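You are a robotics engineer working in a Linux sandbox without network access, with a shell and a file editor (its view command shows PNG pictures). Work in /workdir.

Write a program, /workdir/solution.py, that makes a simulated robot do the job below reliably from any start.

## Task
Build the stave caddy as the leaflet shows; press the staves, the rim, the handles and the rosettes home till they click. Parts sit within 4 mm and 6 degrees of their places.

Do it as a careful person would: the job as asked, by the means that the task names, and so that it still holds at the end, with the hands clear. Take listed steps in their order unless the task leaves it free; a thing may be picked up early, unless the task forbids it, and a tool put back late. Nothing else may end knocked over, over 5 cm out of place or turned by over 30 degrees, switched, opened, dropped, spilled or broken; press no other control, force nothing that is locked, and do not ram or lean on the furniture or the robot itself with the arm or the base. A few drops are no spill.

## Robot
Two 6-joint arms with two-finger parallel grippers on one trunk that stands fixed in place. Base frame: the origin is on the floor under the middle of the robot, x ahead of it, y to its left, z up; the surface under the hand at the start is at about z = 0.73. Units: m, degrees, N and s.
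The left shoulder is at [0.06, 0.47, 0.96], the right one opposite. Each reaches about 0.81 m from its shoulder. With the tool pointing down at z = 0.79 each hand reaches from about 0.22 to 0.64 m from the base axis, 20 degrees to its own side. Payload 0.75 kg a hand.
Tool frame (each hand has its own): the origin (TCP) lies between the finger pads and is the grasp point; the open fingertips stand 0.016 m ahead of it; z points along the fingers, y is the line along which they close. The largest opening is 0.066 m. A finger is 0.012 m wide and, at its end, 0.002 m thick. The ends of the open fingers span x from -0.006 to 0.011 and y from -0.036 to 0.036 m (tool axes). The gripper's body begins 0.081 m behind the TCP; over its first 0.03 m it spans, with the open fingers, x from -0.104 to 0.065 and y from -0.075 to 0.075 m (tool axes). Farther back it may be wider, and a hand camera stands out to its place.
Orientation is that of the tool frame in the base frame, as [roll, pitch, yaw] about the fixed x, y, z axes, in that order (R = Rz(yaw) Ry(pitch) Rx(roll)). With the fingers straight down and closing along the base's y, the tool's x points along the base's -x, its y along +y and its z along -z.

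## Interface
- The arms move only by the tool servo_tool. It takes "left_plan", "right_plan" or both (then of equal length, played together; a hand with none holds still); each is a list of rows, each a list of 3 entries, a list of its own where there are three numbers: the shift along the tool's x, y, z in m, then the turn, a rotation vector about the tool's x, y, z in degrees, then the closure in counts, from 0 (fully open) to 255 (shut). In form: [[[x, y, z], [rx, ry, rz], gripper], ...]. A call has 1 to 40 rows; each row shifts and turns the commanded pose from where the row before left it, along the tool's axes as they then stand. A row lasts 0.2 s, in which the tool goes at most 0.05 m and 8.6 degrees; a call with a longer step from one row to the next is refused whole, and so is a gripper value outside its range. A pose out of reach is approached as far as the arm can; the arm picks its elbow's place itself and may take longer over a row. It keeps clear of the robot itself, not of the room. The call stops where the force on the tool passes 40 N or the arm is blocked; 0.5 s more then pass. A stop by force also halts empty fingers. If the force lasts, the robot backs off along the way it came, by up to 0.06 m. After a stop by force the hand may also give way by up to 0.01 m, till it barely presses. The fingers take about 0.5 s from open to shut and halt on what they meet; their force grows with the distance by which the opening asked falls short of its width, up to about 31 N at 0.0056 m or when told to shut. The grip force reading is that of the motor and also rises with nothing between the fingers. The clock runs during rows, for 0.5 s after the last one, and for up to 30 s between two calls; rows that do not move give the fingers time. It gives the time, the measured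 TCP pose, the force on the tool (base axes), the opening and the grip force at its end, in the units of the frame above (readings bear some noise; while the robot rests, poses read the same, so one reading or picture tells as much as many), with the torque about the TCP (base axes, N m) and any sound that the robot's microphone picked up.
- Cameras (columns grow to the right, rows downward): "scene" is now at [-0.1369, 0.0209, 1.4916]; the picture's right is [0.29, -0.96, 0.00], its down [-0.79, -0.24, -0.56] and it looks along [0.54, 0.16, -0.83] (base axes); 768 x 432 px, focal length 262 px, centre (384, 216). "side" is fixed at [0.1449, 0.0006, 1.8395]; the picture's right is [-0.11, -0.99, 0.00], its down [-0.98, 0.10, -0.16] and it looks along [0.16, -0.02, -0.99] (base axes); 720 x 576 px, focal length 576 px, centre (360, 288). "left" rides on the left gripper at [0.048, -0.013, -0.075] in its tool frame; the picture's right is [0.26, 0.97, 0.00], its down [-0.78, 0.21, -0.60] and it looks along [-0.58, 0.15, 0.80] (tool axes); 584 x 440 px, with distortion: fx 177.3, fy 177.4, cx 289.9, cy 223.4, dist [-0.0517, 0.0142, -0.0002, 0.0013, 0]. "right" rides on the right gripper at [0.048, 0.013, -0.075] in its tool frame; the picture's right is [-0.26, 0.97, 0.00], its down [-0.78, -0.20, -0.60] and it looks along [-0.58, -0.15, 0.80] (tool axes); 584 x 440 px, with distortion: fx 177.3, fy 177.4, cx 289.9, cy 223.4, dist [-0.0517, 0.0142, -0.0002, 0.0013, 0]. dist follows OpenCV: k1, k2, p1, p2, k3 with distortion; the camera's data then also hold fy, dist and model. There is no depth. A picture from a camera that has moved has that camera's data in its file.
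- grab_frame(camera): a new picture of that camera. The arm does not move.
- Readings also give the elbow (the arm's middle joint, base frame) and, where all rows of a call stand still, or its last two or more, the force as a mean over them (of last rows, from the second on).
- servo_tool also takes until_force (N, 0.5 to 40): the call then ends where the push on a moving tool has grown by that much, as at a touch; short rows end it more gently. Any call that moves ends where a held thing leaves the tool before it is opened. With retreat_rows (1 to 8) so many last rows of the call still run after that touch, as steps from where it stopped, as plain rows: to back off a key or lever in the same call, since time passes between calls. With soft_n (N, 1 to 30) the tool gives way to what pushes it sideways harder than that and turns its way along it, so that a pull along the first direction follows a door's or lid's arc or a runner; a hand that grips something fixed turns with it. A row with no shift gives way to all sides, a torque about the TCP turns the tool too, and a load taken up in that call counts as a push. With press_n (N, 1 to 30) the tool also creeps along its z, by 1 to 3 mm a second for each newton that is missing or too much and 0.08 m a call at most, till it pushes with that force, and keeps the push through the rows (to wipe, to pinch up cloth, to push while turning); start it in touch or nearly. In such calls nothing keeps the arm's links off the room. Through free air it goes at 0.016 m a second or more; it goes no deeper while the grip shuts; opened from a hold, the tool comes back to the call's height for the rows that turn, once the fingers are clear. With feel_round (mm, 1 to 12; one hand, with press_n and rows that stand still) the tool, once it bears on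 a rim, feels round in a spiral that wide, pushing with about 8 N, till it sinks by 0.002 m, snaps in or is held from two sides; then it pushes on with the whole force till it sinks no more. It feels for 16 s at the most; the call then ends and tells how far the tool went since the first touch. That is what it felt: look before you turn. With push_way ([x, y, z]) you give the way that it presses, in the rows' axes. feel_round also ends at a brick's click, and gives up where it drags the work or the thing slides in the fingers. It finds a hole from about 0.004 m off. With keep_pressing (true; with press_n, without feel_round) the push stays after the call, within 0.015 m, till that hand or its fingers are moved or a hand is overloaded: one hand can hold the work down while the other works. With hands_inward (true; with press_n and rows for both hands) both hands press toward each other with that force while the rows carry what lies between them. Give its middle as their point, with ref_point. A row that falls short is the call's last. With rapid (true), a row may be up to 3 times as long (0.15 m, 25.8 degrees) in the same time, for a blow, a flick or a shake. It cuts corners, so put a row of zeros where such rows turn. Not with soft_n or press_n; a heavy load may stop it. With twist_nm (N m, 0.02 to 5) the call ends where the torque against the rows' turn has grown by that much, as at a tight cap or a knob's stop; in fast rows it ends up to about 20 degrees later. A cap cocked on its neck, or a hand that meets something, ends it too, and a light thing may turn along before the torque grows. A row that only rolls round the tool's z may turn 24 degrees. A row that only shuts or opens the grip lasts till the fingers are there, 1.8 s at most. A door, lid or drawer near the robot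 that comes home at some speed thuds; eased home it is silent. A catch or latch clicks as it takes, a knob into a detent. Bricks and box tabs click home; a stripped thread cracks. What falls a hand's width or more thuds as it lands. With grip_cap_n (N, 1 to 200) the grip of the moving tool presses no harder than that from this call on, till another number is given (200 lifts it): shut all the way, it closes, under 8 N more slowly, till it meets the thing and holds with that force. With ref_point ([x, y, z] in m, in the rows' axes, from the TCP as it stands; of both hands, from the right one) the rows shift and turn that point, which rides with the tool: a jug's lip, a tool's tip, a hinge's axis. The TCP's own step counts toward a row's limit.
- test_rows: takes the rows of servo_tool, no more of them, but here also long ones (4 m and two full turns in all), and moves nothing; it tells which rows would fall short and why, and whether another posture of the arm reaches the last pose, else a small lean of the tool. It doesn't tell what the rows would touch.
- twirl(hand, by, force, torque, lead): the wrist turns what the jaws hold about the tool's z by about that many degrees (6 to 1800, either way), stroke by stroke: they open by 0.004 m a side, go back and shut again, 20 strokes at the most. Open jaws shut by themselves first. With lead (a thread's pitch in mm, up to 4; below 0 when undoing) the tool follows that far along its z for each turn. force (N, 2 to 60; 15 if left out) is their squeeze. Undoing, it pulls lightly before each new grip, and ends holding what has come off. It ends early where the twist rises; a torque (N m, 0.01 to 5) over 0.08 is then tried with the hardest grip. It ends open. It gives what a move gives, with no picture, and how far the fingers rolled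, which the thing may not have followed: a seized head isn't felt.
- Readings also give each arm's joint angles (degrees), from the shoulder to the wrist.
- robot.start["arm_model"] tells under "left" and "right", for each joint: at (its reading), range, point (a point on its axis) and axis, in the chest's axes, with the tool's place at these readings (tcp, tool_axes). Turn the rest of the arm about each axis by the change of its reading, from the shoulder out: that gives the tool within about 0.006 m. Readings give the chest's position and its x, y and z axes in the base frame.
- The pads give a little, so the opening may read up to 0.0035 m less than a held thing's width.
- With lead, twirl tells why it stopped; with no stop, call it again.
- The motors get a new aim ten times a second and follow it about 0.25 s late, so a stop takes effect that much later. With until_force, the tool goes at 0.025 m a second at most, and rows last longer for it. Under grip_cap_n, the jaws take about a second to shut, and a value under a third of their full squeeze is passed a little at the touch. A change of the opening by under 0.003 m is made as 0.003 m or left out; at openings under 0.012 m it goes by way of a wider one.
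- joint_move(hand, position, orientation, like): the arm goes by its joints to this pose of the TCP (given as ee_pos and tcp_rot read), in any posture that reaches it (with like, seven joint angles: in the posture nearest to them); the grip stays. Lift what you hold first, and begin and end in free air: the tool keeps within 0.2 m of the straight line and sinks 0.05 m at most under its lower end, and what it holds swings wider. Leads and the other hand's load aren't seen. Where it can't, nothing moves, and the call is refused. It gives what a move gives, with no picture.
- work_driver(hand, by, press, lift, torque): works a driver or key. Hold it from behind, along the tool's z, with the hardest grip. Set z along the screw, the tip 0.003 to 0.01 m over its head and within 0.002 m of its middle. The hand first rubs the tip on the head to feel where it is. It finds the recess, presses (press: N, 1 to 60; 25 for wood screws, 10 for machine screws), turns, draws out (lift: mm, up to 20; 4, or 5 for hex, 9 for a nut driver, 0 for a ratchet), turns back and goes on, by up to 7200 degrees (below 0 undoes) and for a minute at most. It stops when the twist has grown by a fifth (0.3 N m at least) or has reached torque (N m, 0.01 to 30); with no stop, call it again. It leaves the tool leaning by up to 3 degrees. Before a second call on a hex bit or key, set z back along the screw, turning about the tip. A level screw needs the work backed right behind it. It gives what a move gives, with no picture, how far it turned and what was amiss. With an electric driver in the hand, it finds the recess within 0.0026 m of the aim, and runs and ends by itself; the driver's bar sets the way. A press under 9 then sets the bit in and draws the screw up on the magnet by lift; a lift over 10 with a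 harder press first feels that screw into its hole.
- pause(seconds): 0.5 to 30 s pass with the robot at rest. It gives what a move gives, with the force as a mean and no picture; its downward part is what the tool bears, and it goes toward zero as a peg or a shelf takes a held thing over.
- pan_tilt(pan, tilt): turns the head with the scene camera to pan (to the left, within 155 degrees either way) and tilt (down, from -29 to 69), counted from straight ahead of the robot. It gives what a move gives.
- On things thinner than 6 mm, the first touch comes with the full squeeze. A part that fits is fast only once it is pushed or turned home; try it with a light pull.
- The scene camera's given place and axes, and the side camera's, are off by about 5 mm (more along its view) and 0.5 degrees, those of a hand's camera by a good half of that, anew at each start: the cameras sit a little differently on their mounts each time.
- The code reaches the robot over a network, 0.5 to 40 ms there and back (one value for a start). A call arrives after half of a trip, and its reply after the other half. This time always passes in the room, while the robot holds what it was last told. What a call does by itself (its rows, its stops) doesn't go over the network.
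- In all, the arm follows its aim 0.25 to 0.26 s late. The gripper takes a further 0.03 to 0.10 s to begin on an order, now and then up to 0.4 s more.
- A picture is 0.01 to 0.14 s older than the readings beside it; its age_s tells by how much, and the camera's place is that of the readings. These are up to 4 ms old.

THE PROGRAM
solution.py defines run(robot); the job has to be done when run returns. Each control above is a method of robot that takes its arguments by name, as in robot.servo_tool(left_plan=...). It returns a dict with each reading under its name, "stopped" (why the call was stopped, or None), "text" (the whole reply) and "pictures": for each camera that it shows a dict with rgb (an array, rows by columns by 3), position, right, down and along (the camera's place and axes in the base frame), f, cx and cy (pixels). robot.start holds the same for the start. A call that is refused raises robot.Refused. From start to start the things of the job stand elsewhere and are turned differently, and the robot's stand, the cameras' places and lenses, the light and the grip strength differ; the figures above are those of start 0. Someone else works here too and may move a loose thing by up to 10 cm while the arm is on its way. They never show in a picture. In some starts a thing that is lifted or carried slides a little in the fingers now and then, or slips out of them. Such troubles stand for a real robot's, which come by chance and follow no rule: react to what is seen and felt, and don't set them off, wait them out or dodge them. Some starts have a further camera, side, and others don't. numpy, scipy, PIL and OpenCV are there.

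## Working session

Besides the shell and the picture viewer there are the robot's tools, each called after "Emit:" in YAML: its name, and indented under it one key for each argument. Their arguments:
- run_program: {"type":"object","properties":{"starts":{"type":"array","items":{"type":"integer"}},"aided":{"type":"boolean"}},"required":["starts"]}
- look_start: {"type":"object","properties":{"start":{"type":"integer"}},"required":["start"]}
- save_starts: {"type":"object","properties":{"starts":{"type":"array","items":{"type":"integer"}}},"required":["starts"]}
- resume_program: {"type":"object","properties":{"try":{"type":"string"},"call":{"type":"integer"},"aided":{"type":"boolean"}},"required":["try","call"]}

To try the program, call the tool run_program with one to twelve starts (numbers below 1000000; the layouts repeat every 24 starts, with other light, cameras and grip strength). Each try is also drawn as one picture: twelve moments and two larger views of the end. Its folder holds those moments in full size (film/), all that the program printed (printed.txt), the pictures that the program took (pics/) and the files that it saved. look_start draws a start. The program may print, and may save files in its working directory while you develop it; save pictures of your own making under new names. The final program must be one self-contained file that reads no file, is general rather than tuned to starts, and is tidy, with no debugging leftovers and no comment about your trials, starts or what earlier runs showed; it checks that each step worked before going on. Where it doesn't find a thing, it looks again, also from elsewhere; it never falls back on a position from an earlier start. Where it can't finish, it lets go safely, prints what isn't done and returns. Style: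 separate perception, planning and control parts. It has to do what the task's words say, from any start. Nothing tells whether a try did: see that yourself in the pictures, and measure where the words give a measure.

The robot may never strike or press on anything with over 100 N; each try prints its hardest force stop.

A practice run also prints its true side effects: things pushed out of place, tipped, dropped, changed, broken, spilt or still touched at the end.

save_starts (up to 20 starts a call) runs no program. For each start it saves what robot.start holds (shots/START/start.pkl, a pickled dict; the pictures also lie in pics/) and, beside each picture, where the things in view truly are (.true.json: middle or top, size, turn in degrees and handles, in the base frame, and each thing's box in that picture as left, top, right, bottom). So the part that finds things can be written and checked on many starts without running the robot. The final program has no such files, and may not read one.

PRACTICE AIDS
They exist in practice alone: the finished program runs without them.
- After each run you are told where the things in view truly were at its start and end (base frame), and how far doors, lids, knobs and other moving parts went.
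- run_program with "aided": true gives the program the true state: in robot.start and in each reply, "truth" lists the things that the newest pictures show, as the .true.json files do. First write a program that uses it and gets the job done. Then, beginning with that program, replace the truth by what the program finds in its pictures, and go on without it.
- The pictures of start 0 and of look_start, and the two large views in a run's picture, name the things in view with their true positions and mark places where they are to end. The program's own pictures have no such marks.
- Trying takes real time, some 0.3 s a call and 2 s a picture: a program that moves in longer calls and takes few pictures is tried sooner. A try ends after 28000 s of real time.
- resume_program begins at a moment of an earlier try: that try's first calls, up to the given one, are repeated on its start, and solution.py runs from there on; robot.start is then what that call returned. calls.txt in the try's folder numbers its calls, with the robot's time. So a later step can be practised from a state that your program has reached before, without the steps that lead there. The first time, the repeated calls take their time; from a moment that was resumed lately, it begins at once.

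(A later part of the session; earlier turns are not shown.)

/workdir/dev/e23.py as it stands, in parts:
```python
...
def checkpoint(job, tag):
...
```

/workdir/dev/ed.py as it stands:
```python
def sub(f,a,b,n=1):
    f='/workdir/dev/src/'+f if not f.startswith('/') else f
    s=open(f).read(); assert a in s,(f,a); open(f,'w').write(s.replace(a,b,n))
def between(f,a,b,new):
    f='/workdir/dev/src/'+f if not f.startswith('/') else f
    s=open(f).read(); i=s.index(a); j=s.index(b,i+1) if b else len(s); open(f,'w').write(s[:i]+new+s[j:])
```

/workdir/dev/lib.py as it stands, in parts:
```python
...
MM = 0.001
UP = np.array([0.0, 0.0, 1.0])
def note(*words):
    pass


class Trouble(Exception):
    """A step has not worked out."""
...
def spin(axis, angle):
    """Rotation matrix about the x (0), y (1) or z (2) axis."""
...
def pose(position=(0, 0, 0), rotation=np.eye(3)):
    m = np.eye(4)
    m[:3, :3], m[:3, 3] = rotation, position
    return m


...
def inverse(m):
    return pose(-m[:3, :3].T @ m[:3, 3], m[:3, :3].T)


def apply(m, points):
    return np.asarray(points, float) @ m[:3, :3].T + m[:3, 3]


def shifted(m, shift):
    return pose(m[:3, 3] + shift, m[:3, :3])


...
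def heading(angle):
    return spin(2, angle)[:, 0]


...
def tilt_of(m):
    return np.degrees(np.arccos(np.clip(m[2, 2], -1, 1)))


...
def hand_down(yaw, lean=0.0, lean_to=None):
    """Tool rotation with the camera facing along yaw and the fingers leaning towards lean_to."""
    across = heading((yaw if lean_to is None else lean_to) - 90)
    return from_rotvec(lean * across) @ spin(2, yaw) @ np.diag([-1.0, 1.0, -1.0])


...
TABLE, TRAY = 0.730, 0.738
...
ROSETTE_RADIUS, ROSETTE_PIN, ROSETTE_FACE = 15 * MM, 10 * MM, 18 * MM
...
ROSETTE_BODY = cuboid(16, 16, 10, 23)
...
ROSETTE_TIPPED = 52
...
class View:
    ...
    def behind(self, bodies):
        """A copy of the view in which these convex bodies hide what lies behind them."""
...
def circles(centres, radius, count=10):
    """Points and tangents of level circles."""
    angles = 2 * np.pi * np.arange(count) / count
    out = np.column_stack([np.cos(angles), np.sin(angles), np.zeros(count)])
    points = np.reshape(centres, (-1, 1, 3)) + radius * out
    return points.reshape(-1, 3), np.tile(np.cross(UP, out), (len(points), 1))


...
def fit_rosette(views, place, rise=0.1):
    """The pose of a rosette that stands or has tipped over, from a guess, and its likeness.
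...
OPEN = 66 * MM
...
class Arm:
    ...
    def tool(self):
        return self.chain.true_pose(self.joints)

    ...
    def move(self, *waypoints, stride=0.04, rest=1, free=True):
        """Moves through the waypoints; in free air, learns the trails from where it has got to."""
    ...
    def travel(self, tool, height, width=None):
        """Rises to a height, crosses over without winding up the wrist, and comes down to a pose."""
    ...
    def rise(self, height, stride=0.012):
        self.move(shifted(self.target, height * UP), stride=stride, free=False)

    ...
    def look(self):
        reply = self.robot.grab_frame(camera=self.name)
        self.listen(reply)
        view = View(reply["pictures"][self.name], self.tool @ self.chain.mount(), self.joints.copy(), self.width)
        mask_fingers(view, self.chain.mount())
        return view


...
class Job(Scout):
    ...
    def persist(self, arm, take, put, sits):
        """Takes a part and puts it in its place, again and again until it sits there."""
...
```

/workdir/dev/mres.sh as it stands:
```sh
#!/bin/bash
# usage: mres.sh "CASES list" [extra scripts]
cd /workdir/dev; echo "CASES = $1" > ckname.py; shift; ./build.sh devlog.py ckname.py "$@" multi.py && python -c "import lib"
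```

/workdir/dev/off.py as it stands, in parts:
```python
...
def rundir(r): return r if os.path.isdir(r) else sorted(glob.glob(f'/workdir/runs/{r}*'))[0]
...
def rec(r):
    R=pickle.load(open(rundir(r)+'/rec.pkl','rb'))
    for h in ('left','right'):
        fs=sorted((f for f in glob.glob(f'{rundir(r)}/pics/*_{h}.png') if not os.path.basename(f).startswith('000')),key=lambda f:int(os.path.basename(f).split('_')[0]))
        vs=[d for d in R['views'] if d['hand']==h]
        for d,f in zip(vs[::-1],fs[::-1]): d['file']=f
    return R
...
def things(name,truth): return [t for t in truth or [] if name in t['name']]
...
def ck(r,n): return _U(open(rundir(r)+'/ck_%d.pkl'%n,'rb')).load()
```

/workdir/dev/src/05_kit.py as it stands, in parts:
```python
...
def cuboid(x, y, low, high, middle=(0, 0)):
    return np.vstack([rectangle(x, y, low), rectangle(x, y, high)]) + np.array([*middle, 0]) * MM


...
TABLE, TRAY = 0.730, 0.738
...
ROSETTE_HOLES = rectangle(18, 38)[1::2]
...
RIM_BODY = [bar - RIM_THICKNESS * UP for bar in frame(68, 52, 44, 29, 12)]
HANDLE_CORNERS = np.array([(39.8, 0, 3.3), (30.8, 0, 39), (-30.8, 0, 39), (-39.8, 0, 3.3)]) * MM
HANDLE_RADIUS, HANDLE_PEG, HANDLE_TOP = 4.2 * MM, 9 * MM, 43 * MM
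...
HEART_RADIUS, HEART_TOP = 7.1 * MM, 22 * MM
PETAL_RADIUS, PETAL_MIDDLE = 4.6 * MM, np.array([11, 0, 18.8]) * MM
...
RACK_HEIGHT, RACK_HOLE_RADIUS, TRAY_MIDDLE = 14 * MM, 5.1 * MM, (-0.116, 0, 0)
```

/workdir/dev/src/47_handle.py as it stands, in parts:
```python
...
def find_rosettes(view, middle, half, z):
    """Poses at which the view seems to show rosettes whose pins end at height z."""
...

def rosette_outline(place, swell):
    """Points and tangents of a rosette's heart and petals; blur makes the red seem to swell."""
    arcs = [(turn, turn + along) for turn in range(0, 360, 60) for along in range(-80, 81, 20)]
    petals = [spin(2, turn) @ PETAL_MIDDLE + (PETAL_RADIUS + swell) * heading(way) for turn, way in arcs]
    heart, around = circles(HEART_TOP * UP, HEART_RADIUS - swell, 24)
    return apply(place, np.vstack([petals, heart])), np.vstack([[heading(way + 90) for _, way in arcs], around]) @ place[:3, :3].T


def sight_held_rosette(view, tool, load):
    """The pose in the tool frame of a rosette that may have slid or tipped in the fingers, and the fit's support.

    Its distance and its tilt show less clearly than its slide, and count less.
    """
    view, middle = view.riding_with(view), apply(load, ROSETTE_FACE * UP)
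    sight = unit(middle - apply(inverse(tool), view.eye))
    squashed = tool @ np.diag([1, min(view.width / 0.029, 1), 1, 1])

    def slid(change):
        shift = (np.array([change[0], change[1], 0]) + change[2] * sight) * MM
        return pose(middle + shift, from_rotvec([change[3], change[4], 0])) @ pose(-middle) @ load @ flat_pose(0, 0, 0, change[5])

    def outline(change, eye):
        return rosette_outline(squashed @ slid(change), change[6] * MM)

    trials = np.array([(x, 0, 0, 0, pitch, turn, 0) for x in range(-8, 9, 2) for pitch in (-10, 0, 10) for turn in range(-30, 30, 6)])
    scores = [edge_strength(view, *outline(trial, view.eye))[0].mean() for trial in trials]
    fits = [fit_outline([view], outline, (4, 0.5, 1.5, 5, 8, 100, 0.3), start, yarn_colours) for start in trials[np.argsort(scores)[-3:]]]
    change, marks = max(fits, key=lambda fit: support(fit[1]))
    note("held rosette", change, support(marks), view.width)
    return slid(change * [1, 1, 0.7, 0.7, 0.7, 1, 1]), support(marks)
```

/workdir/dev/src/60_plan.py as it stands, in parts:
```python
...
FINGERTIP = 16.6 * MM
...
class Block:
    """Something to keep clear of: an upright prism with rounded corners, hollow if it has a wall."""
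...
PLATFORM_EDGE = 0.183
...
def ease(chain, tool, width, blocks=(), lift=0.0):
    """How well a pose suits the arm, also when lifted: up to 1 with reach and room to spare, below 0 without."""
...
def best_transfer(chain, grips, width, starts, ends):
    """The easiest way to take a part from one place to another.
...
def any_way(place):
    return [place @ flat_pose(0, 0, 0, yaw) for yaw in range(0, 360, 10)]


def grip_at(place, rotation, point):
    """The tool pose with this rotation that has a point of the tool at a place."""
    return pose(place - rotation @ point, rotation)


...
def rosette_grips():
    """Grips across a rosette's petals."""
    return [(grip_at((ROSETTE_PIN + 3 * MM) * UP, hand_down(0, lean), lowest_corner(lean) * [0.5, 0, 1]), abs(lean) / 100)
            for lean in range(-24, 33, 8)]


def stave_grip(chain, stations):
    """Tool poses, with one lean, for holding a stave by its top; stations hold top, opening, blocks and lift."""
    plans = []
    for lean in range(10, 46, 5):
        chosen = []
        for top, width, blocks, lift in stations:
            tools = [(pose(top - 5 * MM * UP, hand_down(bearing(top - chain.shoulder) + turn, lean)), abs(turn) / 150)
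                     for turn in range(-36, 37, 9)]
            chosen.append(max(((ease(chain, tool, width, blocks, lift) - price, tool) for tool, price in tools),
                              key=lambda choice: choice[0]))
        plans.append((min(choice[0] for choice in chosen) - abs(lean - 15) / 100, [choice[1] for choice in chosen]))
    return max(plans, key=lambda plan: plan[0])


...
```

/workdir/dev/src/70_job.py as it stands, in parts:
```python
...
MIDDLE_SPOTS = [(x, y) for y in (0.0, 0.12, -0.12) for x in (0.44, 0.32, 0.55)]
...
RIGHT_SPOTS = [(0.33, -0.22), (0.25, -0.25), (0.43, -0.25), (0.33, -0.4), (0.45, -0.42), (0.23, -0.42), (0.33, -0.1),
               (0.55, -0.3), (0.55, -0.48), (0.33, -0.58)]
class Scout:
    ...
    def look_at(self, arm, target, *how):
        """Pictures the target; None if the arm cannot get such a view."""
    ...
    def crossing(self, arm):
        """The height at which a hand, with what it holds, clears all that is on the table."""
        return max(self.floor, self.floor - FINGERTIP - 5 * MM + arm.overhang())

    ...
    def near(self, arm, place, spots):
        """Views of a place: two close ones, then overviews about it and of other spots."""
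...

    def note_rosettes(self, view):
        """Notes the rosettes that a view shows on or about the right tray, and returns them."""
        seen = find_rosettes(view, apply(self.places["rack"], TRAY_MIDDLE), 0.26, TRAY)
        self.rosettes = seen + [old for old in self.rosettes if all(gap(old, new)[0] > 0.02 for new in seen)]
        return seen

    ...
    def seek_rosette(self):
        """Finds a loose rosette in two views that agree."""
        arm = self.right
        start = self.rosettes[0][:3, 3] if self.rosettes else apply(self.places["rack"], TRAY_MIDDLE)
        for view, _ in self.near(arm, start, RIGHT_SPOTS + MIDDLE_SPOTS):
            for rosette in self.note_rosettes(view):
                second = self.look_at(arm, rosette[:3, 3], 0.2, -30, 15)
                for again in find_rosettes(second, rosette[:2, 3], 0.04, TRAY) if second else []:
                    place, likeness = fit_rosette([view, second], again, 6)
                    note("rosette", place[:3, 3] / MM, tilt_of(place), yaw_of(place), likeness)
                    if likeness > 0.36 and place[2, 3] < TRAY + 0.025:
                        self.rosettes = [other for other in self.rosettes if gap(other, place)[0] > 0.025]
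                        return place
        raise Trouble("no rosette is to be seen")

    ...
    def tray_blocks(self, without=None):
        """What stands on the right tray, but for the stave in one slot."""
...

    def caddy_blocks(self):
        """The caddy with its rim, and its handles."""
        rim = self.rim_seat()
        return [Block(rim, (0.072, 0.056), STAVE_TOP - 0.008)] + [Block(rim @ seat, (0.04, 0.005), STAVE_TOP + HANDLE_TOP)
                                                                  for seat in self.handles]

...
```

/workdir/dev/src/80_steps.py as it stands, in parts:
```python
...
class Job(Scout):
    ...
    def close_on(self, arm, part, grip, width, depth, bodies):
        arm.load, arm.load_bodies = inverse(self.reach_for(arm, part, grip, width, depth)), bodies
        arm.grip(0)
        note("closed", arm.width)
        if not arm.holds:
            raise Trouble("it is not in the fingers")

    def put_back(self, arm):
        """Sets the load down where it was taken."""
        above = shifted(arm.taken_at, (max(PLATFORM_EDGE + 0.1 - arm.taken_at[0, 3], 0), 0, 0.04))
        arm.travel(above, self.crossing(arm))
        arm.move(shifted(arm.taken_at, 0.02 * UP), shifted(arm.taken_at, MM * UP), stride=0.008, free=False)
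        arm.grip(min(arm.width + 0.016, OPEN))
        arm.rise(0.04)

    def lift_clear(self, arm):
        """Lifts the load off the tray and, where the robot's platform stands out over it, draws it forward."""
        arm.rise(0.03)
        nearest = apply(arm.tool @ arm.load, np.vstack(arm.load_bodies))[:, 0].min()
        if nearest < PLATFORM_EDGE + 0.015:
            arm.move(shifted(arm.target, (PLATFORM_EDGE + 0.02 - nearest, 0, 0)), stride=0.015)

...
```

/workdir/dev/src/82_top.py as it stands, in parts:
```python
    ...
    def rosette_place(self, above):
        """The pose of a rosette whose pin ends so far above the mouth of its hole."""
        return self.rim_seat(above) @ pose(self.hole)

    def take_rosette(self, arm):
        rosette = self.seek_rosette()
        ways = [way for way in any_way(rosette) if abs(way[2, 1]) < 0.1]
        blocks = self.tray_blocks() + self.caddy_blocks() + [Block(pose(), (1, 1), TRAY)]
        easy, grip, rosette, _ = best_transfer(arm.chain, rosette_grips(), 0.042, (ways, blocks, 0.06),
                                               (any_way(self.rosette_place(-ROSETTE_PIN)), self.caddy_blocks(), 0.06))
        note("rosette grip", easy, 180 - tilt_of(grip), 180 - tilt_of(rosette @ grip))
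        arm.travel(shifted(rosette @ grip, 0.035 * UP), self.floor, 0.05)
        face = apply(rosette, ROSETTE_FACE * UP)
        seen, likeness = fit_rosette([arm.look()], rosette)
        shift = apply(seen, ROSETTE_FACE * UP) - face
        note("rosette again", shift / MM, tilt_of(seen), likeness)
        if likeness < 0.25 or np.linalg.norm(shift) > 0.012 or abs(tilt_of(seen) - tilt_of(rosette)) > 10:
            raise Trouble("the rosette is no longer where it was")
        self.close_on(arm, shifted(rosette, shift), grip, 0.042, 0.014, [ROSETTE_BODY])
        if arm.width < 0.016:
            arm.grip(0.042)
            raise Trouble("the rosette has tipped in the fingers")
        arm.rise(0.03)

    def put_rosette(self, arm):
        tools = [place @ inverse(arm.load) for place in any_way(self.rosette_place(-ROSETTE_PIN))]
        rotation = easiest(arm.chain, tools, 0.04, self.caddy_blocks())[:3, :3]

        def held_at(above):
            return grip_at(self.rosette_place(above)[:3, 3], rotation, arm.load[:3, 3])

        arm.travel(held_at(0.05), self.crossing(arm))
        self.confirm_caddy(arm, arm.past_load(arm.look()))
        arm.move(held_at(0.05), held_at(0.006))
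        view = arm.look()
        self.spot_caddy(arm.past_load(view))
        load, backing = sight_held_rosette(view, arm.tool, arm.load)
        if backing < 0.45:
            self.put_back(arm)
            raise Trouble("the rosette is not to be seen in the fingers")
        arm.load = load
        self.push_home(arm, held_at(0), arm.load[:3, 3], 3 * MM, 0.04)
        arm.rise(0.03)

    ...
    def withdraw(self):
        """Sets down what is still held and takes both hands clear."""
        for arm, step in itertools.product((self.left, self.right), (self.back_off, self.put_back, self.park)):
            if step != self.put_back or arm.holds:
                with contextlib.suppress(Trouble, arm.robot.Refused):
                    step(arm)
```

```bash
cd /workdir/dev; cat > /tmp/e.py <<'EOF'
from ed import *
sub('60_plan.py',"def stave_grip(chain, stations):",'''def tipped_grips():
    """Grips from above across the petals of a rosette that has tipped over."""
    return [(grip_at(16 * MM * UP, spin(1, -ROSETTE_TIPPED) @ hand_down(yaw, lean), (0, 0, FINGERTIP - 6 * MM)), abs(lean) / 100)
            for yaw in (0, 180) for lean in range(-16, 33, 8)]


def level_ways(place):
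    """The turns of a round part about its axis at which the fingers close on it horizontally."""
    return [way for way in any_way(place) if abs(way[2, 1]) < 0.1]


def handy_places(chain, part, spots, grips, width, blocks):
    """The best few of the poses at which a part can be laid down on these spots, for taking it by one of these grips."""
    places = [pose(spot, spin(2, yaw) @ part[:3, :3]) for spot in spots for yaw in range(0, 360, 45)]
    return sorted(places, key=lambda place: -max(ease(chain, way @ grip, width, blocks, 0.06) - price
                                                 for way in level_ways(place) for grip, price in grips))[:8]


def stave_grip(chain, stations):''')
sub('70_job.py',"    def caddy_blocks(self):",'''    def spare_spots(self):
        """Spots of the right tray that are free once the pad and the rim have left it."""
        return apply(self.places["rack"], [(-0.21, y, 0) for y in (-0.08, -0.02, 0.04)])

    def caddy_blocks(self):''')
between('82_top.py',"    def take_rosette(self, arm):","    def put_rosette",'''    def take_rosette(self, arm):
        """Takes a rosette; one that has tipped over where it is hard to get at is laid down elsewhere instead."""
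        rosette = self.seek_rosette()
        blocks = self.tray_blocks() + self.caddy_blocks() + [Block(pose(), (1, 1), TRAY)]
        plan = best_transfer(arm.chain, rosette_grips(), 0.042, (level_ways(rosette), blocks, 0.06),
                             (any_way(self.rosette_place(-ROSETTE_PIN)), self.caddy_blocks(), 0.06))
        note("rosette grip", plan[0], 180 - tilt_of(plan[1]), 180 - tilt_of(plan[2] @ plan[1]))
        if plan[0] < 0 and tilt_of(rosette) > 10:
            places = handy_places(arm.chain, rosette, self.spare_spots(), rosette_grips(), 0.042, blocks)
            easy, grip, _, place = best_transfer(arm.chain, tipped_grips(), 0.042, ([rosette], blocks, 0.06), (places, blocks, 0.06))
            note("rosette move", easy, 180 - tilt_of(rosette @ grip), place[:3, 3] / MM)
            if easy > plan[0] + 0.1:
                self.pick_rosette(arm, rosette, grip)
                self.set_down(arm, place @ inverse(arm.load))
                self.rosettes.insert(0, place)
                raise Trouble("the rosette had no room for the hand")
        self.pick_rosette(arm, plan[2], plan[1])

    def pick_rosette(self, arm, rosette, grip):
        arm.travel(shifted(rosette @ grip, 0.035 * UP), self.floor, 0.05)
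        face = apply(rosette, ROSETTE_FACE * UP)
        seen, likeness = fit_rosette([arm.look()], rosette)
        shift = apply(seen, ROSETTE_FACE * UP) - face
        note("rosette again", shift / MM, tilt_of(seen), likeness)
        if likeness < 0.25 or np.linalg.norm(shift) > 0.012 or abs(tilt_of(seen) - tilt_of(rosette)) > 10:
            raise Trouble("the rosette is no longer where it was")
        self.close_on(arm, shifted(rosette, shift), grip, 0.042, 0.014, [ROSETTE_BODY])
        if arm.width < 0.016:
            arm.grip(0.042)
            raise Trouble("the rosette has tipped in the fingers")
        arm.rise(0.03)

''')
between('80_steps.py',"    def put_back(self, arm):","    def lift_clear",'''    def set_down(self, arm, tool):
        """Lets go of the load at this pose of the tool."""
        above = shifted(tool, (max(PLATFORM_EDGE + 0.1 - tool[0, 3], 0), 0, 0.04))
        arm.travel(above, self.crossing(arm))
        arm.move(shifted(tool, 0.02 * UP), shifted(tool, MM * UP), stride=0.008, free=False)
        arm.grip(min(arm.width + 0.016, OPEN))
        arm.rise(0.04)

    def put_back(self, arm):
        self.set_down(arm, arm.taken_at)

''')
EOF
PYTHONPATH=. python /tmp/e.py; ./build.sh; grep -E "^\[(69|70|71)[0-9]\]" /workdir/runs/050_start43/log.txt | cut -c1-160; grep -E "^\[(6[67]|7[0-4])[0-9]\] rosette " /workdir/runs/050_start43/log.txt | head; cat multi.py; cat > t.py <<'EOF'
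from off import *
for r,n in (('050_start43',713),('050_start44',658),('050_start40',727)):
    j=ck(r,max(int(f.split('_')[-1][:-4]) for f in glob.glob(rundir(r)+'/ck_*') if int(f.split('_')[-1][:-4])<=n))
    print(r,j.places['rack'][:3,3],j.spare_spots(),j.places['rim'][:3,3],[x[:3,3] for x in j.rosettes])
EOF
python t.py; ls /workdir/runs/050_start43/ck_* /workdir/runs/050_start44/ck_* /workdir/runs/050_start33/ck_* | xargs -n1 basename | tr '\n' ' '
```

```text
[707] rosette [ 590.36 -421.41  738.  ] 52.0 -3.0 0.471
[707] rosette grip -0.743 24.0 28.0
[709] rosette again [ 0.38 -1.12  0.  ] 52.0 0.53
[710]    >> right hand out of reach, approached as far as the arm can: row 5 (row 5: joint 2 at its end (1 is at the shoulder); short by 0.003 m and 0.0 degrees
[710] TROUBLE the right arm fell short
[713] checkpoint trouble
[715] caddy [ 0.03  0.19 84.1 ] 0.001 [0.81] None
[715] rosette on [] False
[666] rosette on [[1.12 1.44 0.02]] False
[707] rosette [ 590.36 -421.41  738.  ] 52.0 -3.0 0.471
[707] rosette grip -0.743 24.0 28.0
[709] rosette again [ 0.38 -1.12  0.  ] 52.0 0.53
[715] rosette on [] False
[741] rosette [ 590.75 -419.97  738.  ] 52.0 -9.0 0.471
[741] rosette grip -0.748 24.0 28.0
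[748] rosette on [] False

def pick_case(robot):
    best = None
    for run_, n, what in CASES:
        path = '/workdir/runs/%s/ck_%d.pkl' % (run_, n)
        job = restore(robot, path)
        r = max((job.left.reply, job.right.reply), key=lambda r: r["time_s"])
        d = sum(np.linalg.norm(np.subtract(r[k], robot.start[k])) for k in ("left_ee_pos", "right_ee_pos")) * 1000 + abs(r["time_s"] - robot.start["time_s"]) / 20
        if best is None or d < best[0]: best = (d, path, what)
    log("case", *best)
    return restore(robot, best[1]), best[2]
@guarded
def run(robot):
    job, what = pick_case(robot)
    exec(what, globals(), dict(job=job, robot=robot))
050_start43 [ 0.59 -0.27  0.74] [[ 0.38 -0.35  0.74]
 [ 0.38 -0.29  0.74]
 [ 0.38 -0.23  0.74]] [ 0.37 -0.2   0.75] [array([ 0.35, -0.03,  0.74]), array([ 0.27, -0.03,  0.74])]
050_start44 [ 0.55 -0.35  0.74] [[ 0.35 -0.45  0.74]
 [ 0.34 -0.39  0.74]
 [ 0.34 -0.33  0.74]] [ 0.33 -0.3   0.75] [array([ 0.51, -0.48,  0.74]), array([ 0.49, -0.46,  0.74]), array([ 0.43, -0.41,  0.74])]
050_start40 [ 0.55 -0.27  0.74] [[ 0.34 -0.35  0.74]
 [ 0.34 -0.29  0.74]
 [ 0.34 -0.23  0.74]] [ 0.32 -0.25  0.75] [array([ 0.46, -0.37,  0.74])]
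ck_113.pkl ck_138.pkl ck_176.pkl ck_195.pkl ck_218.pkl ck_242.pkl ck_264.pkl ck_289.pkl ck_311.pkl ck_347.pkl ck_383.pkl ck_415.pkl ck_447.pkl ck_470.pkl ck_507.pkl ck_534.pkl ck_559.pkl ck_575.pkl ck_596.pkl ck_624.pkl ck_637.pkl ck_668.pkl ck_68.pkl ck_716.pkl ck_719.pkl ck_722.pkl ck_93.pkl ck_104.pkl ck_127.pkl ck_168.pkl ck_190.pkl ck_210.pkl ck_231.pkl ck_253.pkl ck_274.pkl ck_313.pkl ck_336.pkl ck_373.pkl ck_406.pkl ck_440.pkl ck_472.pkl ck_504.pkl ck_531.pkl ck_552.pkl ck_568.pkl ck_582.pkl ck_614.pkl ck_639.pkl ck_681.pkl ck_713.pkl ck_746.pkl ck_77.pkl ck_782.pkl ck_813.pkl ck_851.pkl ck_882.pkl ck_921.pkl ck_926.pkl ck_929.pkl ck_118.pkl ck_158.pkl ck_179.pkl ck_218.pkl ck_241.pkl ck_263.pkl ck_286.pkl ck_307.pkl ck_329.pkl ck_352.pkl ck_396.pkl ck_429.pkl ck_438.pkl ck_475.pkl ck_510.pkl ck_531.pkl ck_564.pkl ck_587.pkl ck_610.pkl ck_633.pkl ck_675.pkl ck_68.pkl ck_698.pkl ck_711.pkl ck_741.pkl ck_744.pkl ck_747.pkl 
```

```bash
cd /workdir/runs; for d in 0[2-5]*; do n=$(grep -c "left the tool" $d/log.txt 2>/dev/null); if [ "$n" != "0" ] && [ -n "$n" ]; then echo "$d: $(grep -B3 -m2 'TROUBLE.*left the tool' $d/log.txt | grep -v '>>' | cut -c1-110 | tr '\n' '|')"; fi; done; echo; for d in 043* 046* 050*; do echo -n "$d $(grep -c 'closed' $d/log.txt) $(head -c 60 $d/printed.txt | tr '\n' ' '); "; done
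```

```text
020_start0: [243] racked [-0.12 -0.29  0.  ] 1.0|[248] caddy [-0.23 -0.25] 0.012 [0.98] [0.81 1.   1.   1.   1.   1.   1.   1.   0.   1.  ]|[249] TROUBLE the right arm was stopped: stopped in row 6 (right hand): the held thing left the tool; the comm|
026_start9: 
027_start9: 
030_start9: [504] loose 0.0092 1.6 band [2.34 4.42 2.  ] -8.0 8 base [0.402, -0.02, 0.739] err [-2.43  1.36 -4.4 ]|[506] out 0.0096 2.9 band [ 1.14 -0.83  7.  ] -9.0 7 base [0.402, -0.02, 0.739] err [-1.54 -1.88 -0.29]|[507] TROUBLE the left arm was stopped: stopped in row 5 (left hand): the held thing left the tool; the comman|--|[565] band again [ 1.66 -0.77 -1.35] 0.663|[571] closed 0.008 [ 0.42 -0.55  0.51]|[572] TROUBLE the left arm was stopped: stopped in row 4 (left hand): the held thing left the tool; the comman|
031_start23: [581] set 0.0063 4.7 band [ 0.24 -7.   19.  ] 178.0 11 base [0.353, -0.048, 0.739] err [ 1.13 -0.6   2.15]|[583] loose 0.0099 4.0 band [-0.82 -5.03  2.  ] 178.0 8 base [0.353, -0.048, 0.739] err [-0.33  0.74 -1.47]|[584] TROUBLE the left arm was stopped: stopped in row 6 (left hand): the held thing left the tool; the comman|
032_start23: [684] load [ 0.23 -0.63  3.5   1.38  0.12  0.17] [0.8  0.89]|[684] caddy [ 0.3  -0.16] 0.502 [0.77] [0.   0.   0.73 0.   0.91 0.69 0.87 0.   0.   0.74]|[685] TROUBLE the right arm was stopped: stopped in row 4 (right hand): the held thing left the tool; the comm|
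035_start11: [588] caddy [ 23.73 -32.77] 13.161 [0.15 0.67 0.67 0.   0.19] [0.4  0.79 0.81 0.76 0.45 0.66 0.76 0.59 0.   0.|[588] TROUBLE the base is no longer where it was|[591] TROUBLE the left arm was stopped: stopped in row 17 (left hand): the held thing left the tool; the comma|
040_start13: [478] band again [ 0.36 -0.43  1.05] 0.97|[481] closed 0.006 [-0.36 -0.2   0.41]|[482] TROUBLE the left arm was stopped: stopped in row 7 (left hand): the held thing left the tool; the comman|
043_start0: [90] closed 0.007 [-0.49  0.08 -0.34]|[93] caddy [-0.13  0.18  0.  ] 0.001 [1.] [1.   1.   1.   1.   1.   1.   1.   1.   0.91 1.  ]|[94] TROUBLE the right arm was stopped: stopped in row 8 (right hand): the held thing left the tool; the comma|
043_start16: [595] band again [ 0.26 -0.8   0.  ] 0.635|[598] closed 0.006 [0.76 0.07 0.72]|[600] TROUBLE the left arm was stopped: stopped in row 8 (left hand): the held thing left the tool; the comman|--|[641] rim again [-0.05  0.36  0.12] 0.251 0.978|[647] closed 0.022 [ 0.79  0.25 -0.44]|[648] TROUBLE the right arm was stopped: stopped in row 7 (right hand): the held thing left the tool; the comm|
043_start22: [471] band again [-1.03  0.94  0.  ] 0.603|[477] closed 0.007 [ 0.43  0.85 -2.45]|[479] TROUBLE the left arm was stopped: stopped in row 8 (left hand): the held thing left the tool; the comman|
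043_start3: [370] band again [-0.71  0.43  0.  ] 0.708|[373] closed 0.006 [-0.05  0.47 -0.05]|[374] TROUBLE the left arm was stopped: stopped in row 6 (left hand): the held thing left the tool; the comman|
046_start46: [78] pad grip [ 361.86 -426.81  738.35] 0.953 0.0 [ 0.   0.  19.6]|[84] pad width 0.057 [ 0.13  0.22 -0.48]|[86] TROUBLE the right arm was stopped: stopped in row 6 (right hand): the held thing left the tool; the comma|
050_start35: [475] band reached [ 0.    0.76 -1.5 ]|[476] band play 0.008|[479] TROUBLE the left arm was stopped: stopped in row 5 (left hand): the held thing left the tool; the comman|

043_start0 10 Stopped, as it does not come to sit right. Not done: the sta; 043_start1 0 Stopped, as the base is not to be seen. Not done: finding th; 043_start12 14 ng")                                                        ; 043_start16 20 Stopped, as it does not come to sit right. Not done: the ros; 043_start18 2 Stopped, as a stave cannot be pressed home. Not done: the st; 043_start2 11 ng")                                                        ; 043_start22 12 Stopped, as it does not come to sit right. Not done: the ban; 043_start3 19 Stopped, as it does not come to sit right. Not done: the ros; 043_start4 11 ng")                                                        ; 043_start7 12 ng")                                                        ; 046_start25 10 ng")                                                        ; 046_start26 15 The caddy is built. ; 046_start28 15 The caddy is built. ; 046_start30 15 The caddy is built. ; 046_start31 11 Stopped, as it does not come to sit right. Not done: the rim; 046_start34 15 The caddy is built. ; 046_start36 15 The caddy is built. ; 046_start38 15 The caddy is built. ; 046_start41 0 Stopped, as it does not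 come to sit right. Not done: the pad; 046_start46 10 ng")                                                        ; 050_start24 10 ng")                                                        ; 050_start27 15 The caddy is built. ; 050_start29 15 The caddy is built. ; 050_start32 15 The caddy is built. ; 050_start33 15 The caddy is built. ; 050_start35 15 The caddy is built. ; 050_start37 10 ng")                                                        ; 050_start39 14 Stopped, as it does not come to sit right. Not done: the ros; 050_start40 15 The caddy is built. ; 050_start42 15 The caddy is built. ; 050_start43 14 Stopped, as it does not come to sit right. Not done: the ros; 050_start44 15 The caddy is built. ; 
```

```bash
cd /workdir/dev; sed -n '/^\[8[0-9]\]/,$p' ../runs/043_start0/log.txt | head -24 | cut -c1-260; echo; tail -32 ../runs/043_start18/log.txt | head -20| cut -c1-200; cat > t.py <<'EOF'
from off import *
ims=[]
for r,n in (('043_start0',99),('043_start18',10000),('020_start0',10000)):
    V=rec(r)['views']; d=min(V,key=lambda d:abs(d['n']-n))
    print(r,d['n'],[(t['centre'],t['yaw'],t['tilt']) for t in things('stave',d['truth']) if t['tilt']>3],things('base',d['truth']))
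    ims.append(cv2.imread(d['file']))
cv2.imwrite('/workdir/v/a.png',np.hstack(ims))
EOF
python t.py; cat src/42_staves.py src/41_table.py
```

```text
[84] caddy [ 0.35 -0.27  0.  ] 0.002 [1.] [1. 1. 1. 1. 1. 1. 1. 1. 1. 1.]
[84] pad on base 0.973 0.084
[84] checkpoint pad
[84] stave 0 hole 0 1.0 15.0
[86] racked [0.9  0.06 0.  ] 0.503 0.556
[90] closed 0.007 [-0.49  0.08 -0.34]
[93] caddy [-0.13  0.18  0.  ] 0.001 [1.] [1.   1.   1.   1.   1.   1.   1.   1.   0.91 1.  ]
[94]    >> stopped in row 8 (right hand): the held thing left the tool; the commanded pose is now the measured one
[94] TROUBLE the right arm was stopped: stopped in row 8 (right hand): the held thing left the tool; the commanded pose is now the measured one
[97] checkpoint trouble
[99] caddy [-0.06  0.04  0.  ] 0.054 [1.] [1. 1. 1. 1. 1. 1. 1. 1. 1. 1.]
[99] stave 1 hole 0 1.0 15.0
[101] racked [0.08 0.18 0.  ] 0.617 0.864
[107] closed 0.007 [-2.15  1.66 -1.56]
[110] caddy [ 0.07 -0.18  0.  ] 0.03 [1.] [0.61 1.   1.   1.   1.   1.   1.   1.   1.   1.  ]
[112] held [-0.32 -0.14  0.07] 1.043 0.907
[112] caddy [0.   0.06 0.  ] -0.092 [1.] [0.15 1.   1.   1.   1.   1.   1.   1.   1.   1.  ]
[121]    >> heard: snap
[121] press 3 [ 6.  -3.3 -6.4 -9.6  2.2] [ 13.    1.8   1.8 -14.1  12.7] 1
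[122] try 0 0 [0.34 0.13 4.84] [ 0.84  0.4  -1.76] [  1.8    2.11 -14.13] [0.9 0.9 0.2]
[124] checkpoint stave
[124] stave 2 hole 8 1.0 15.0
[127] racked [0.02 0.15 0.  ] 0.667 0.773
[133] closed 0.007 [-0.79  2.37 -2.36]

[175] held [-0.61  0.04  0.27] 1.038 0.875
[175] caddy [-0.15  0.09  0.  ] 0.007 [0.99] [1.   1.   0.   1.   0.95 1.   1.   1.   1.   1.  ]
[184] press 2 [ 6.   1.1  2.3  1.5 10. ] [ 9.5 -2.  -3.   0.6 14.5] 0
[185] try 0 0 [-1.23 -0.26  2.63] [1.59 3.52 1.7 ] [-1.98 -3.21  0.61] [0.  0.4 0.1]
[194] press 2 [ 6.  -1.2 -1.2  0.1  8.6] [ 9.5 -0.9 -0.7 -0.1 12.8] 0
[195] try 1.5 0 [-0.7  -0.69  3.34] [0.38 1.37 0.57] [ 0.31  0.18 -0.06] [-0.4 -0.5 -0.3]
[204] press 2 [ 6.  -1.7 -1.  -0.4  8.7] [ 9.5 -0.1  0.7 -0.5 13.9] 0
[205] try -1.5 0 [-0.36 -0.13  5.46] [ 0.81  2.54 -0.01] [-0.72 -0.64 -0.33] [1.2 0.6 0.6]
[214] press 2 [ 6.  -1.1 -0.7 -0.7  9.8] [ 9.5 -1.2 -0.8 -0.9 13.8] 0
[215] try 0 1.5 [-0.16  0.84  4.77] [-0.09  1.26 -0.43] [-1.93 -0.31 -0.76] [-0.1  0.6 -0.6]
[224] press 2 [ 6.  -1.1 -1.1 -1.2  9.4] [ 9.5 -1.6 -1.7 -1.3 13.3] 0
[225] try 0 -1.5 [0.56 0.95 6.09] [-0.07  0.73 -0.74] [-0.08 -2.9  -1.09] [ 0.4 -0.3 -1.9]
[232] press 2 [ 6.  -0.9 -0.4 -1.6 10.7] [  9.5 -10.7 -10.1 -20.8   0.2] 0
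[233] try 3 0 [-0.33  0.04  4.24] [-0.84 -0.25 -1.27] [-10.41  -8.71 -22.16] [-0.5 -0.8 -0.9]
[237] caddy [-0.74 -0.02  0.  ] -1.303 [0.8] [1.   1.   0.64 0.27 1.   1.   1.   0.86 1.   0.09]
[237] in hole? [14.41  5.33 -0.24] 0.508 0.64
[244] press 1 [  6.   -1.4  -0.5 -24.7  -1.7] [  6.   -1.4  -0.5 -24.7  -1.7] 0
[246] tapped False False
[248] caddy [-0.06  0.54  0.  ] 0.065 [0.81] [1.   1.   0.5  0.21 1.   1.   1.   0.86 1.   0.22]
[248] in hole? [7.16 9.25 0.28] 0.111 0.5
043_start0 99 [([0.247, 0.114, 0.735], -55.0, 90)] [{'name': 'drilled caddy base', 'centre': [0.305, -0.019, 0.739], 'size': [0.136, 0.104, 0.018], 'yaw': -13.0, 'tilt': 0, 'foot_top_z': [0.73, 0.748]}]
043_start18 274 [([0.287, 0.147, 0.734], -40.0, 90), ([0.47, 0.076, 0.735], -8.0, 90)] [{'name': 'drilled caddy base', 'centre': [0.352, 0.036, 0.739], 'size': [0.136, 0.104, 0.018], 'yaw': 165.0, 'tilt': 0, 'foot_top_z': [0.73, 0.748]}]
020_start0 584 [([0.343, 0.14, 0.734], 86.0, 90)] [{'name': 'drilled caddy base', 'centre': [0.307, -0.019, 0.739], 'size': [0.136, 0.104, 0.018], 'yaw': -12.0, 'tilt': 0, 'foot_top_z': [0.73, 0.748]}]


# ======================================================================================
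# Perception: the parts
# ======================================================================================

RACKED = (TRAY + RACK_HEIGHT + 4 * MM, TRAY + STAVE_LENGTH - STAVE_TAPER)


def find_rack(views, middle):
    """The pose of the stave rack, by its two rows of staves, and how clearly each stave shows."""
    chart = Chart(middle, 0.24, 0.0, 1.6 * MM)
    layer = np.concatenate([standing_score(views, rows, *RACKED) for rows in np.array_split(chart.points, 6)])
    layer = cv2.dilate(layer.astype(np.float32), np.ones((3, 3)))

    def paint(x, y):
        return (np.hypot(x[..., None] - RACK_PLACES[:, 0], y[..., None] - RACK_PLACES[:, 1]) < 1.6 * MM).any(-1)

    def score(trials):
        return standing_score(views, laid_out(trials, RACK_PLACES), *RACKED).mean(1)

    guesses = chart.matches(layer, paint, 0.11, np.arange(-45, 45.1, 1.5), 4, 0.006)
    best = max((climb(score, guess[:3], (MM, MM, 0.6), 4) for guess in guesses), key=lambda fit: fit[1])[0]
    rack = flat_pose(*best[:2], TRAY, best[2])
    return rack, standing_score(views, apply(rack, RACK_PLACES), *RACKED)


def stave_outline(eye, feet, tops, bare, with_foot=False):
    """Points and tangents of staves as seen from the eye: the sides, from the share bare of their
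    length up, then the top face and, if wanted, the near half of the foot."""
    feet, tops = np.asarray(feet)[..., None, :], np.asarray(tops)[..., None, :]
    axis = unit(tops - feet)
    side = unit(np.cross(axis, tops - eye))
    front = np.cross(axis, side)
    centres = feet + np.linspace(bare, 0.95, 6)[:, None] * (tops - feet)
    points = [centres + STAVE_RADIUS * side, centres - STAVE_RADIUS * side]
    tangents = [np.broadcast_to(axis, centres.shape)] * 2
    arcs = [(tops, STAVE_END_RADIUS, np.arange(0, 360, 36))]
    if with_foot:
        arcs.append((feet + STAVE_TAPER * axis, STAVE_RADIUS, np.linspace(-50, 50, 8)))
    for centre, radius, angles in arcs:
        cos, sin = np.cos(np.radians(angles))[:, None], np.sin(np.radians(angles))[:, None]
        points.append(centre + radius * (cos * front + sin * side))
        tangents.append(cos * side - sin * front)
    return np.concatenate(points, -2), np.concatenate(tangents, -2)


def fit_stave(views, ends, grid, spread, bare, with_foot=False):
    """The foot and the top of a stave whose ends(parameters) are nearly known, and the fit's support."""
    def outline(parameters, eye):
        return stave_outline(eye, *ends(parameters), bare, with_foot)

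    trials = np.array(list(itertools.product(*grid)), float)
    scores = np.mean([edge_strength(view, *outline(trials, view.eye))[0].mean(1) for view in views], 0)
    scores -= 0.01 * (soften(trials / spread, 1) ** 2).sum(1)
    parameters, marks = fit_outline(views, outline, spread, trials[scores.argmax()], reaches=(2.0, 1.5))
    return *ends(parameters), support(marks)


def sight_loose_stave(view, foot):
    """Foot, top and support of a stave that stands in the hole with this foot, and may lean."""
    def ends(shift):
        lean = shift @ np.eye(3)[:2] * MM
        return foot + 0 * lean, foot + STAVE_LENGTH * unit(lean + STAVE_LENGTH * UP)

    return fit_stave([view], ends, [np.arange(-14, 14.1, 0.75)] * 2, (8, 8), 0.2)


def sight_held_stave(views, tool, stave):
    """The pose of the stave in the fingers, which may have swung in them or slid, and its support."""
    foot, top = apply(stave, [(0, 0, 0), STAVE_LENGTH * UP])
    across = tool[:3, 1]
    along = unit(np.cross(across, UP))

    def ends(p):
        upper = top + p[..., 2:] @ np.array([along, across]) * MM
        lower = foot + p[..., :2] @ np.array([along, across]) * MM
        return upper + STAVE_LENGTH * unit(lower - upper), upper

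    views = [view.riding_with(views[-1]) for view in views]
    grid = [np.arange(-26, 26.1, 1), np.arange(-4, 4.1, 1), np.arange(-9, 9.1, 1), [0]]
    foot, top, backing = fit_stave(views, ends, grid, (6, 1.5, 2, 0.5), 0.06, with_foot=True)
    return pose(foot, turn_onto(stave[:3, 2], top - foot) @ stave[:3, :3]), backing


# ======================================================================================
# Perception: the table
# ======================================================================================

def mosaic(chart, views):
    """The middle colour of each cell of a chart over the views that show it; black if none does."""
    layers = np.array([np.where(view.shows(chart.points)[..., None], chart.of(view), np.nan) for view in views])
    layers[0][np.isnan(layers).all(0)] = 0
    return np.nanmedian(layers, 0).astype(np.float32)


def sight_room(views, base):
    """Points of the table about the base, and how far each is from the nearest edge of anything else."""
    chart = Chart((0.42, base[1, 3]), 0.27, TABLE, 2 * MM)
    smooth = cv2.GaussianBlur(np.log(mosaic(chart, views) + 25), (0, 0), 1.0)
    slope = np.hypot(cv2.Sobel(smooth, cv2.CV_32F, 1, 0), cv2.Sobel(smooth, cv2.CV_32F, 0, 1)).max(2) / 8
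    local = apply(inverse(base), chart.points)
    edges = (slope > 0.035) & (box_distance(local[..., 0], local[..., 1], *BASE_HALF) > 0.02)
    labels, _ = ndimage.label(edges, np.ones((3, 3)))
    edges &= np.bincount(labels.ravel())[labels] > 120
    return chart.points, ndimage.distance_transform_edt(~edges) * chart.cell
```

View /workdir/v/a.png

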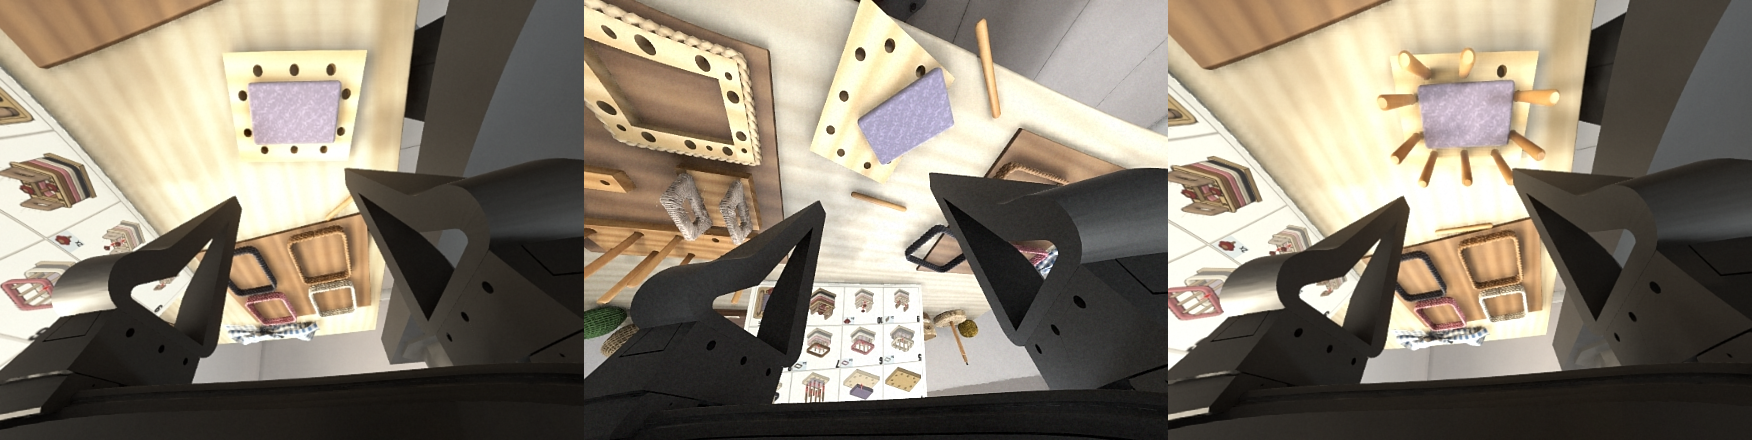

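```bash
cd /workdir/dev; cat > /tmp/e.py <<'EOF'
from ed import *
sub('70_job.py','''        seen = find_rosettes(view, apply(self.places["rack"], TRAY_MIDDLE), 0.26, TRAY)
''','''        view = view.behind([apply(self.places["base"], CADDY_BODY)] * self.rimmed)
        seen = find_rosettes(view, apply(self.places["rack"], TRAY_MIDDLE) if middle is None else middle, 0.26, TRAY)
''')
sub('70_job.py','''    def note_rosettes(self, view):
        """Notes the rosettes that a view shows on or about the right tray, and returns them."""''','''    def note_rosettes(self, view, middle=None):
        """Notes the rosettes that a view shows about a point or the right tray, and returns them."""''')
between('70_job.py','''        for view, _ in self.near(arm, start, RIGHT_SPOTS + MIDDLE_SPOTS):
            for rosette in self.note''','''                    note("rosette", place''','''        for view, spot in self.near(arm, start, RIGHT_SPOTS + MIDDLE_SPOTS):
            for rosette in self.note_rosettes(view, spot):
                second = self.look_at(arm, rosette[:3, 3], 0.2, -30, 15)
                for again in find_rosettes(second, rosette[:2, 3], 0.04, TRAY) if second else []:
                    place, likeness = max((fit_rosette([view, second], shifted(again, lower * UP), 6) for lower in (0, TABLE - TRAY)),
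                                          key=lambda fit: fit[1])
''')
sub('05_kit.py',"HANDLE_CORNERS =","CADDY_BODY = cuboid(72, 56, -18, 100)\nHANDLE_CORNERS =")
sub('82_top.py','''[Block(pose(), (1, 1), TRAY)]
''','''[Block(pose(), (1, 1), min(rosette[2, 3], TRAY))]
        self.rosettes.insert(0, rosette)
''')
sub('82_top.py',"self.rosettes.insert(0, place)","self.rosettes[0] = place")
sub('82_top.py',"        self.pick_rosette(arm, plan[2], plan[1])\n","        self.pick_rosette(arm, plan[2], plan[1])\n        self.rosettes.pop(0)\n")
between('47_handle.py',"def rosette_outline","def sight_held_rosette",'''PETAL_MIDDLES = np.array([spin(2, turn) @ PETAL_MIDDLE for turn in range(0, 360, 60) for _ in range(9)])
PETAL_NORMALS = np.array([heading(turn + along) for turn in range(0, 360, 60) for along in range(-80, 81, 20)])


def rosette_outline(place, swell):
    """Points and tangents of a rosette's petals and heart; blur makes the red seem to swell."""
    heart, around = circles(HEART_TOP * UP, HEART_RADIUS - swell, 24)
    points = np.vstack([PETAL_MIDDLES + (PETAL_RADIUS + swell) * PETAL_NORMALS, heart])
    return apply(place, points), np.vstack([np.cross(UP, PETAL_NORMALS), around]) @ place[:3, :3].T


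''')
EOF
PYTHONPATH=. python /tmp/e.py; cat > x4.py <<'EOF'
def rosettes(job, first=0):
    for job.hole in ROSETTE_HOLES[first:]:
        job.persist(job.right, job.take_rosette, job.put_rosette, job.rosette_sits)
        job.on_rim.append(ROSETTE_BODY + job.hole - ROSETTE_PIN * UP)
        checkpoint(job, "rosette")
    job.withdraw(); print("done")
EOF
for s in 43 39 44 33; do grep checkpoint ../runs/050_start$s/log.txt | sed -n '/handle/,$p' | head -5 | tr '\n' ' '; echo; done
./mres.sh "[('050_start43',713,'rosettes(job,1)'),('050_start39',652,'rosettes(job)'),('050_start44',675,'rosettes(job,1)'),('050_start33',596,'rosettes(job)')]" x4.py
```

```text
[614] checkpoint handle [639] checkpoint handle [681] checkpoint rosette [713] checkpoint trouble [746] checkpoint trouble 
[628] checkpoint handle [652] checkpoint handle [676] checkpoint trouble [689] checkpoint trouble [703] checkpoint trouble 
[610] checkpoint handle [633] checkpoint handle [675] checkpoint rosette [698] checkpoint trouble [711] checkpoint trouble 
[575] checkpoint handle [596] checkpoint handle [624] checkpoint trouble [637] checkpoint trouble [668] checkpoint rosette 
```

Emit:
resume_program:
  try: "050_start43"
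  call: 713
  aided: true

```text
start 43: the program ran to its end; ended at 1397 s after 93 calls; force stops 0; side effects: none; picture: runs/052_start43/film.png
truly, at the start (base frame, m): drilled caddy base middle [0.51, 0.013, 0.739], turned 179.0 degrees; lining pad middle [0.395, -0.343, 0.745], turned 82.0 degrees; plaited band middle [0.572, 0.197, 0.747], turned -60.0 degrees; plaited band middle [0.43, 0.415, 0.747], turned 178.0 degrees; plaited band middle [0.659, 0.369, 0.747], turned 156.0 degrees; plaited band middle [0.391, 0.238, 0.747], turned -178.0 degrees; wooden stave middle [0.573, -0.167, 0.786], turned -92.0 degrees; wooden stave middle [0.572, -0.217, 0.786], turned -92.0 degrees; wooden stave middle [0.57, -0.267, 0.786], turned -92.0 degrees; wooden stave middle [0.569, -0.317, 0.786], turned -92.0 degrees; wooden stave middle [0.567, -0.367, 0.786], turned -92.0 degrees; wooden stave middle [0.618, -0.168, 0.786], turned -92.0 degrees; wooden stave middle [0.617, -0.218, 0.786], turned -92.0 degrees; wooden stave middle [0.615, -0.268, 0.786], turned -92.0 degrees; wooden stave middle [0.614, -0.318, 0.786], turned -92.0 degrees; wooden stave middle [0.612, -0.368, 0.786], turned -92.0 degrees
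truly, at the end (base frame, m): drilled caddy base middle [0.348, -0.026, 0.739], turned 166.0 degrees; lining pad middle [0.347, -0.026, 0.755], turned -19.0 degrees; plaited band middle [0.348, -0.027, 0.757], turned 166.0 degrees; plaited band middle [0.347, -0.026, 0.775], turned 165.0 degrees; plaited band middle [0.348, -0.026, 0.793], turned -15.0 degrees; plaited band middle [0.348, -0.027, 0.811], turned 166.0 degrees; wooden stave middle [0.392, 0.002, 0.784], turned -75.0 degrees; wooden stave middle [0.405, -0.021, 0.784], turned -29.0 degrees; wooden stave middle [0.357, 0.011, 0.784], turned -49.0 degrees; wooden stave middle [0.322, 0.02, 0.784], turned -45.0 degrees; wooden stave middle [0.396, -0.056, 0.784], turned -58.0 degrees; wooden stave middle [0.3, 0.005, 0.784], turned -56.0 degrees; wooden stave middle [0.374, -0.071, 0.784], turned -56.0 degrees; wooden stave middle [0.291, -0.03, 0.784], turned -41.0 degrees; wooden stave middle [0.339, -0.062, 0.784], turned -46.0 degrees; wooden stave middle [0.304, -0.053, 0.784], turned -32.0 degrees
done
```

Emit:
resume_program:
  try: "050_start39"
  call: 652
  aided: true

```text
start 39: the program ran to its end; ended at 1294 s after 107 calls; force stops 0; side effects: none; picture: runs/053_start39/film.png
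truly, at the start (base frame, m): drilled caddy base middle [0.549, -0.061, 0.739], turned 159.0 degrees; lining pad middle [0.377, -0.342, 0.745], turned 129.0 degrees; plaited band middle [0.579, 0.132, 0.747], turned -14.0 degrees; plaited band middle [0.41, 0.345, 0.747], turned -90.0 degrees; plaited band middle [0.57, 0.345, 0.747], turned -90.0 degrees; plaited band middle [0.384, 0.176, 0.747], turned 64.0 degrees; wooden stave middle [0.576, -0.225, 0.786], turned -90.0 degrees; wooden stave middle [0.576, -0.275, 0.786], turned -90.0 degrees; wooden stave middle [0.577, -0.325, 0.786], turned -90.0 degrees; wooden stave middle [0.577, -0.375, 0.786], turned -90.0 degrees; wooden stave middle [0.577, -0.425, 0.786], turned -90.0 degrees; wooden stave middle [0.621, -0.224, 0.786], turned -90.0 degrees; wooden stave middle [0.621, -0.274, 0.786], turned -90.0 degrees; wooden stave middle [0.622, -0.324, 0.786], turned -90.0 degrees; wooden stave middle [0.622, -0.374, 0.786], turned -90.0 degrees; wooden stave middle [0.622, -0.424, 0.786], turned -90.0 degrees
truly, at the end (base frame, m): drilled caddy base middle [0.349, -0.037, 0.739], turned 167.0 degrees; lining pad middle [0.349, -0.035, 0.755], turned 166.0 degrees; plaited band middle [0.35, -0.035, 0.757], turned -14.0 degrees; plaited band middle [0.35, -0.036, 0.775], turned -13.0 degrees; plaited band middle [0.348, -0.036, 0.793], turned 166.0 degrees; plaited band middle [0.348, -0.036, 0.811], turned 166.0 degrees; wooden stave middle [0.393, -0.008, 0.784], turned -54.0 degrees; wooden stave middle [0.406, -0.032, 0.784], turned -29.0 degrees; wooden stave middle [0.358, 0.0, 0.784], turned -42.0 degrees; wooden stave middle [0.323, 0.009, 0.784], turned -38.0 degrees; wooden stave middle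 [0.398, -0.067, 0.784], turned -43.0 degrees; wooden stave middle [0.301, -0.006, 0.784], turned -46.0 degrees; wooden stave middle [0.375, -0.082, 0.784], turned -48.0 degrees; wooden stave middle [0.293, -0.042, 0.784], turned -35.0 degrees; wooden stave middle [0.34, -0.073, 0.784], turned -49.0 degrees; wooden stave middle [0.305, -0.065, 0.784], turned -24.0 degrees
done
```

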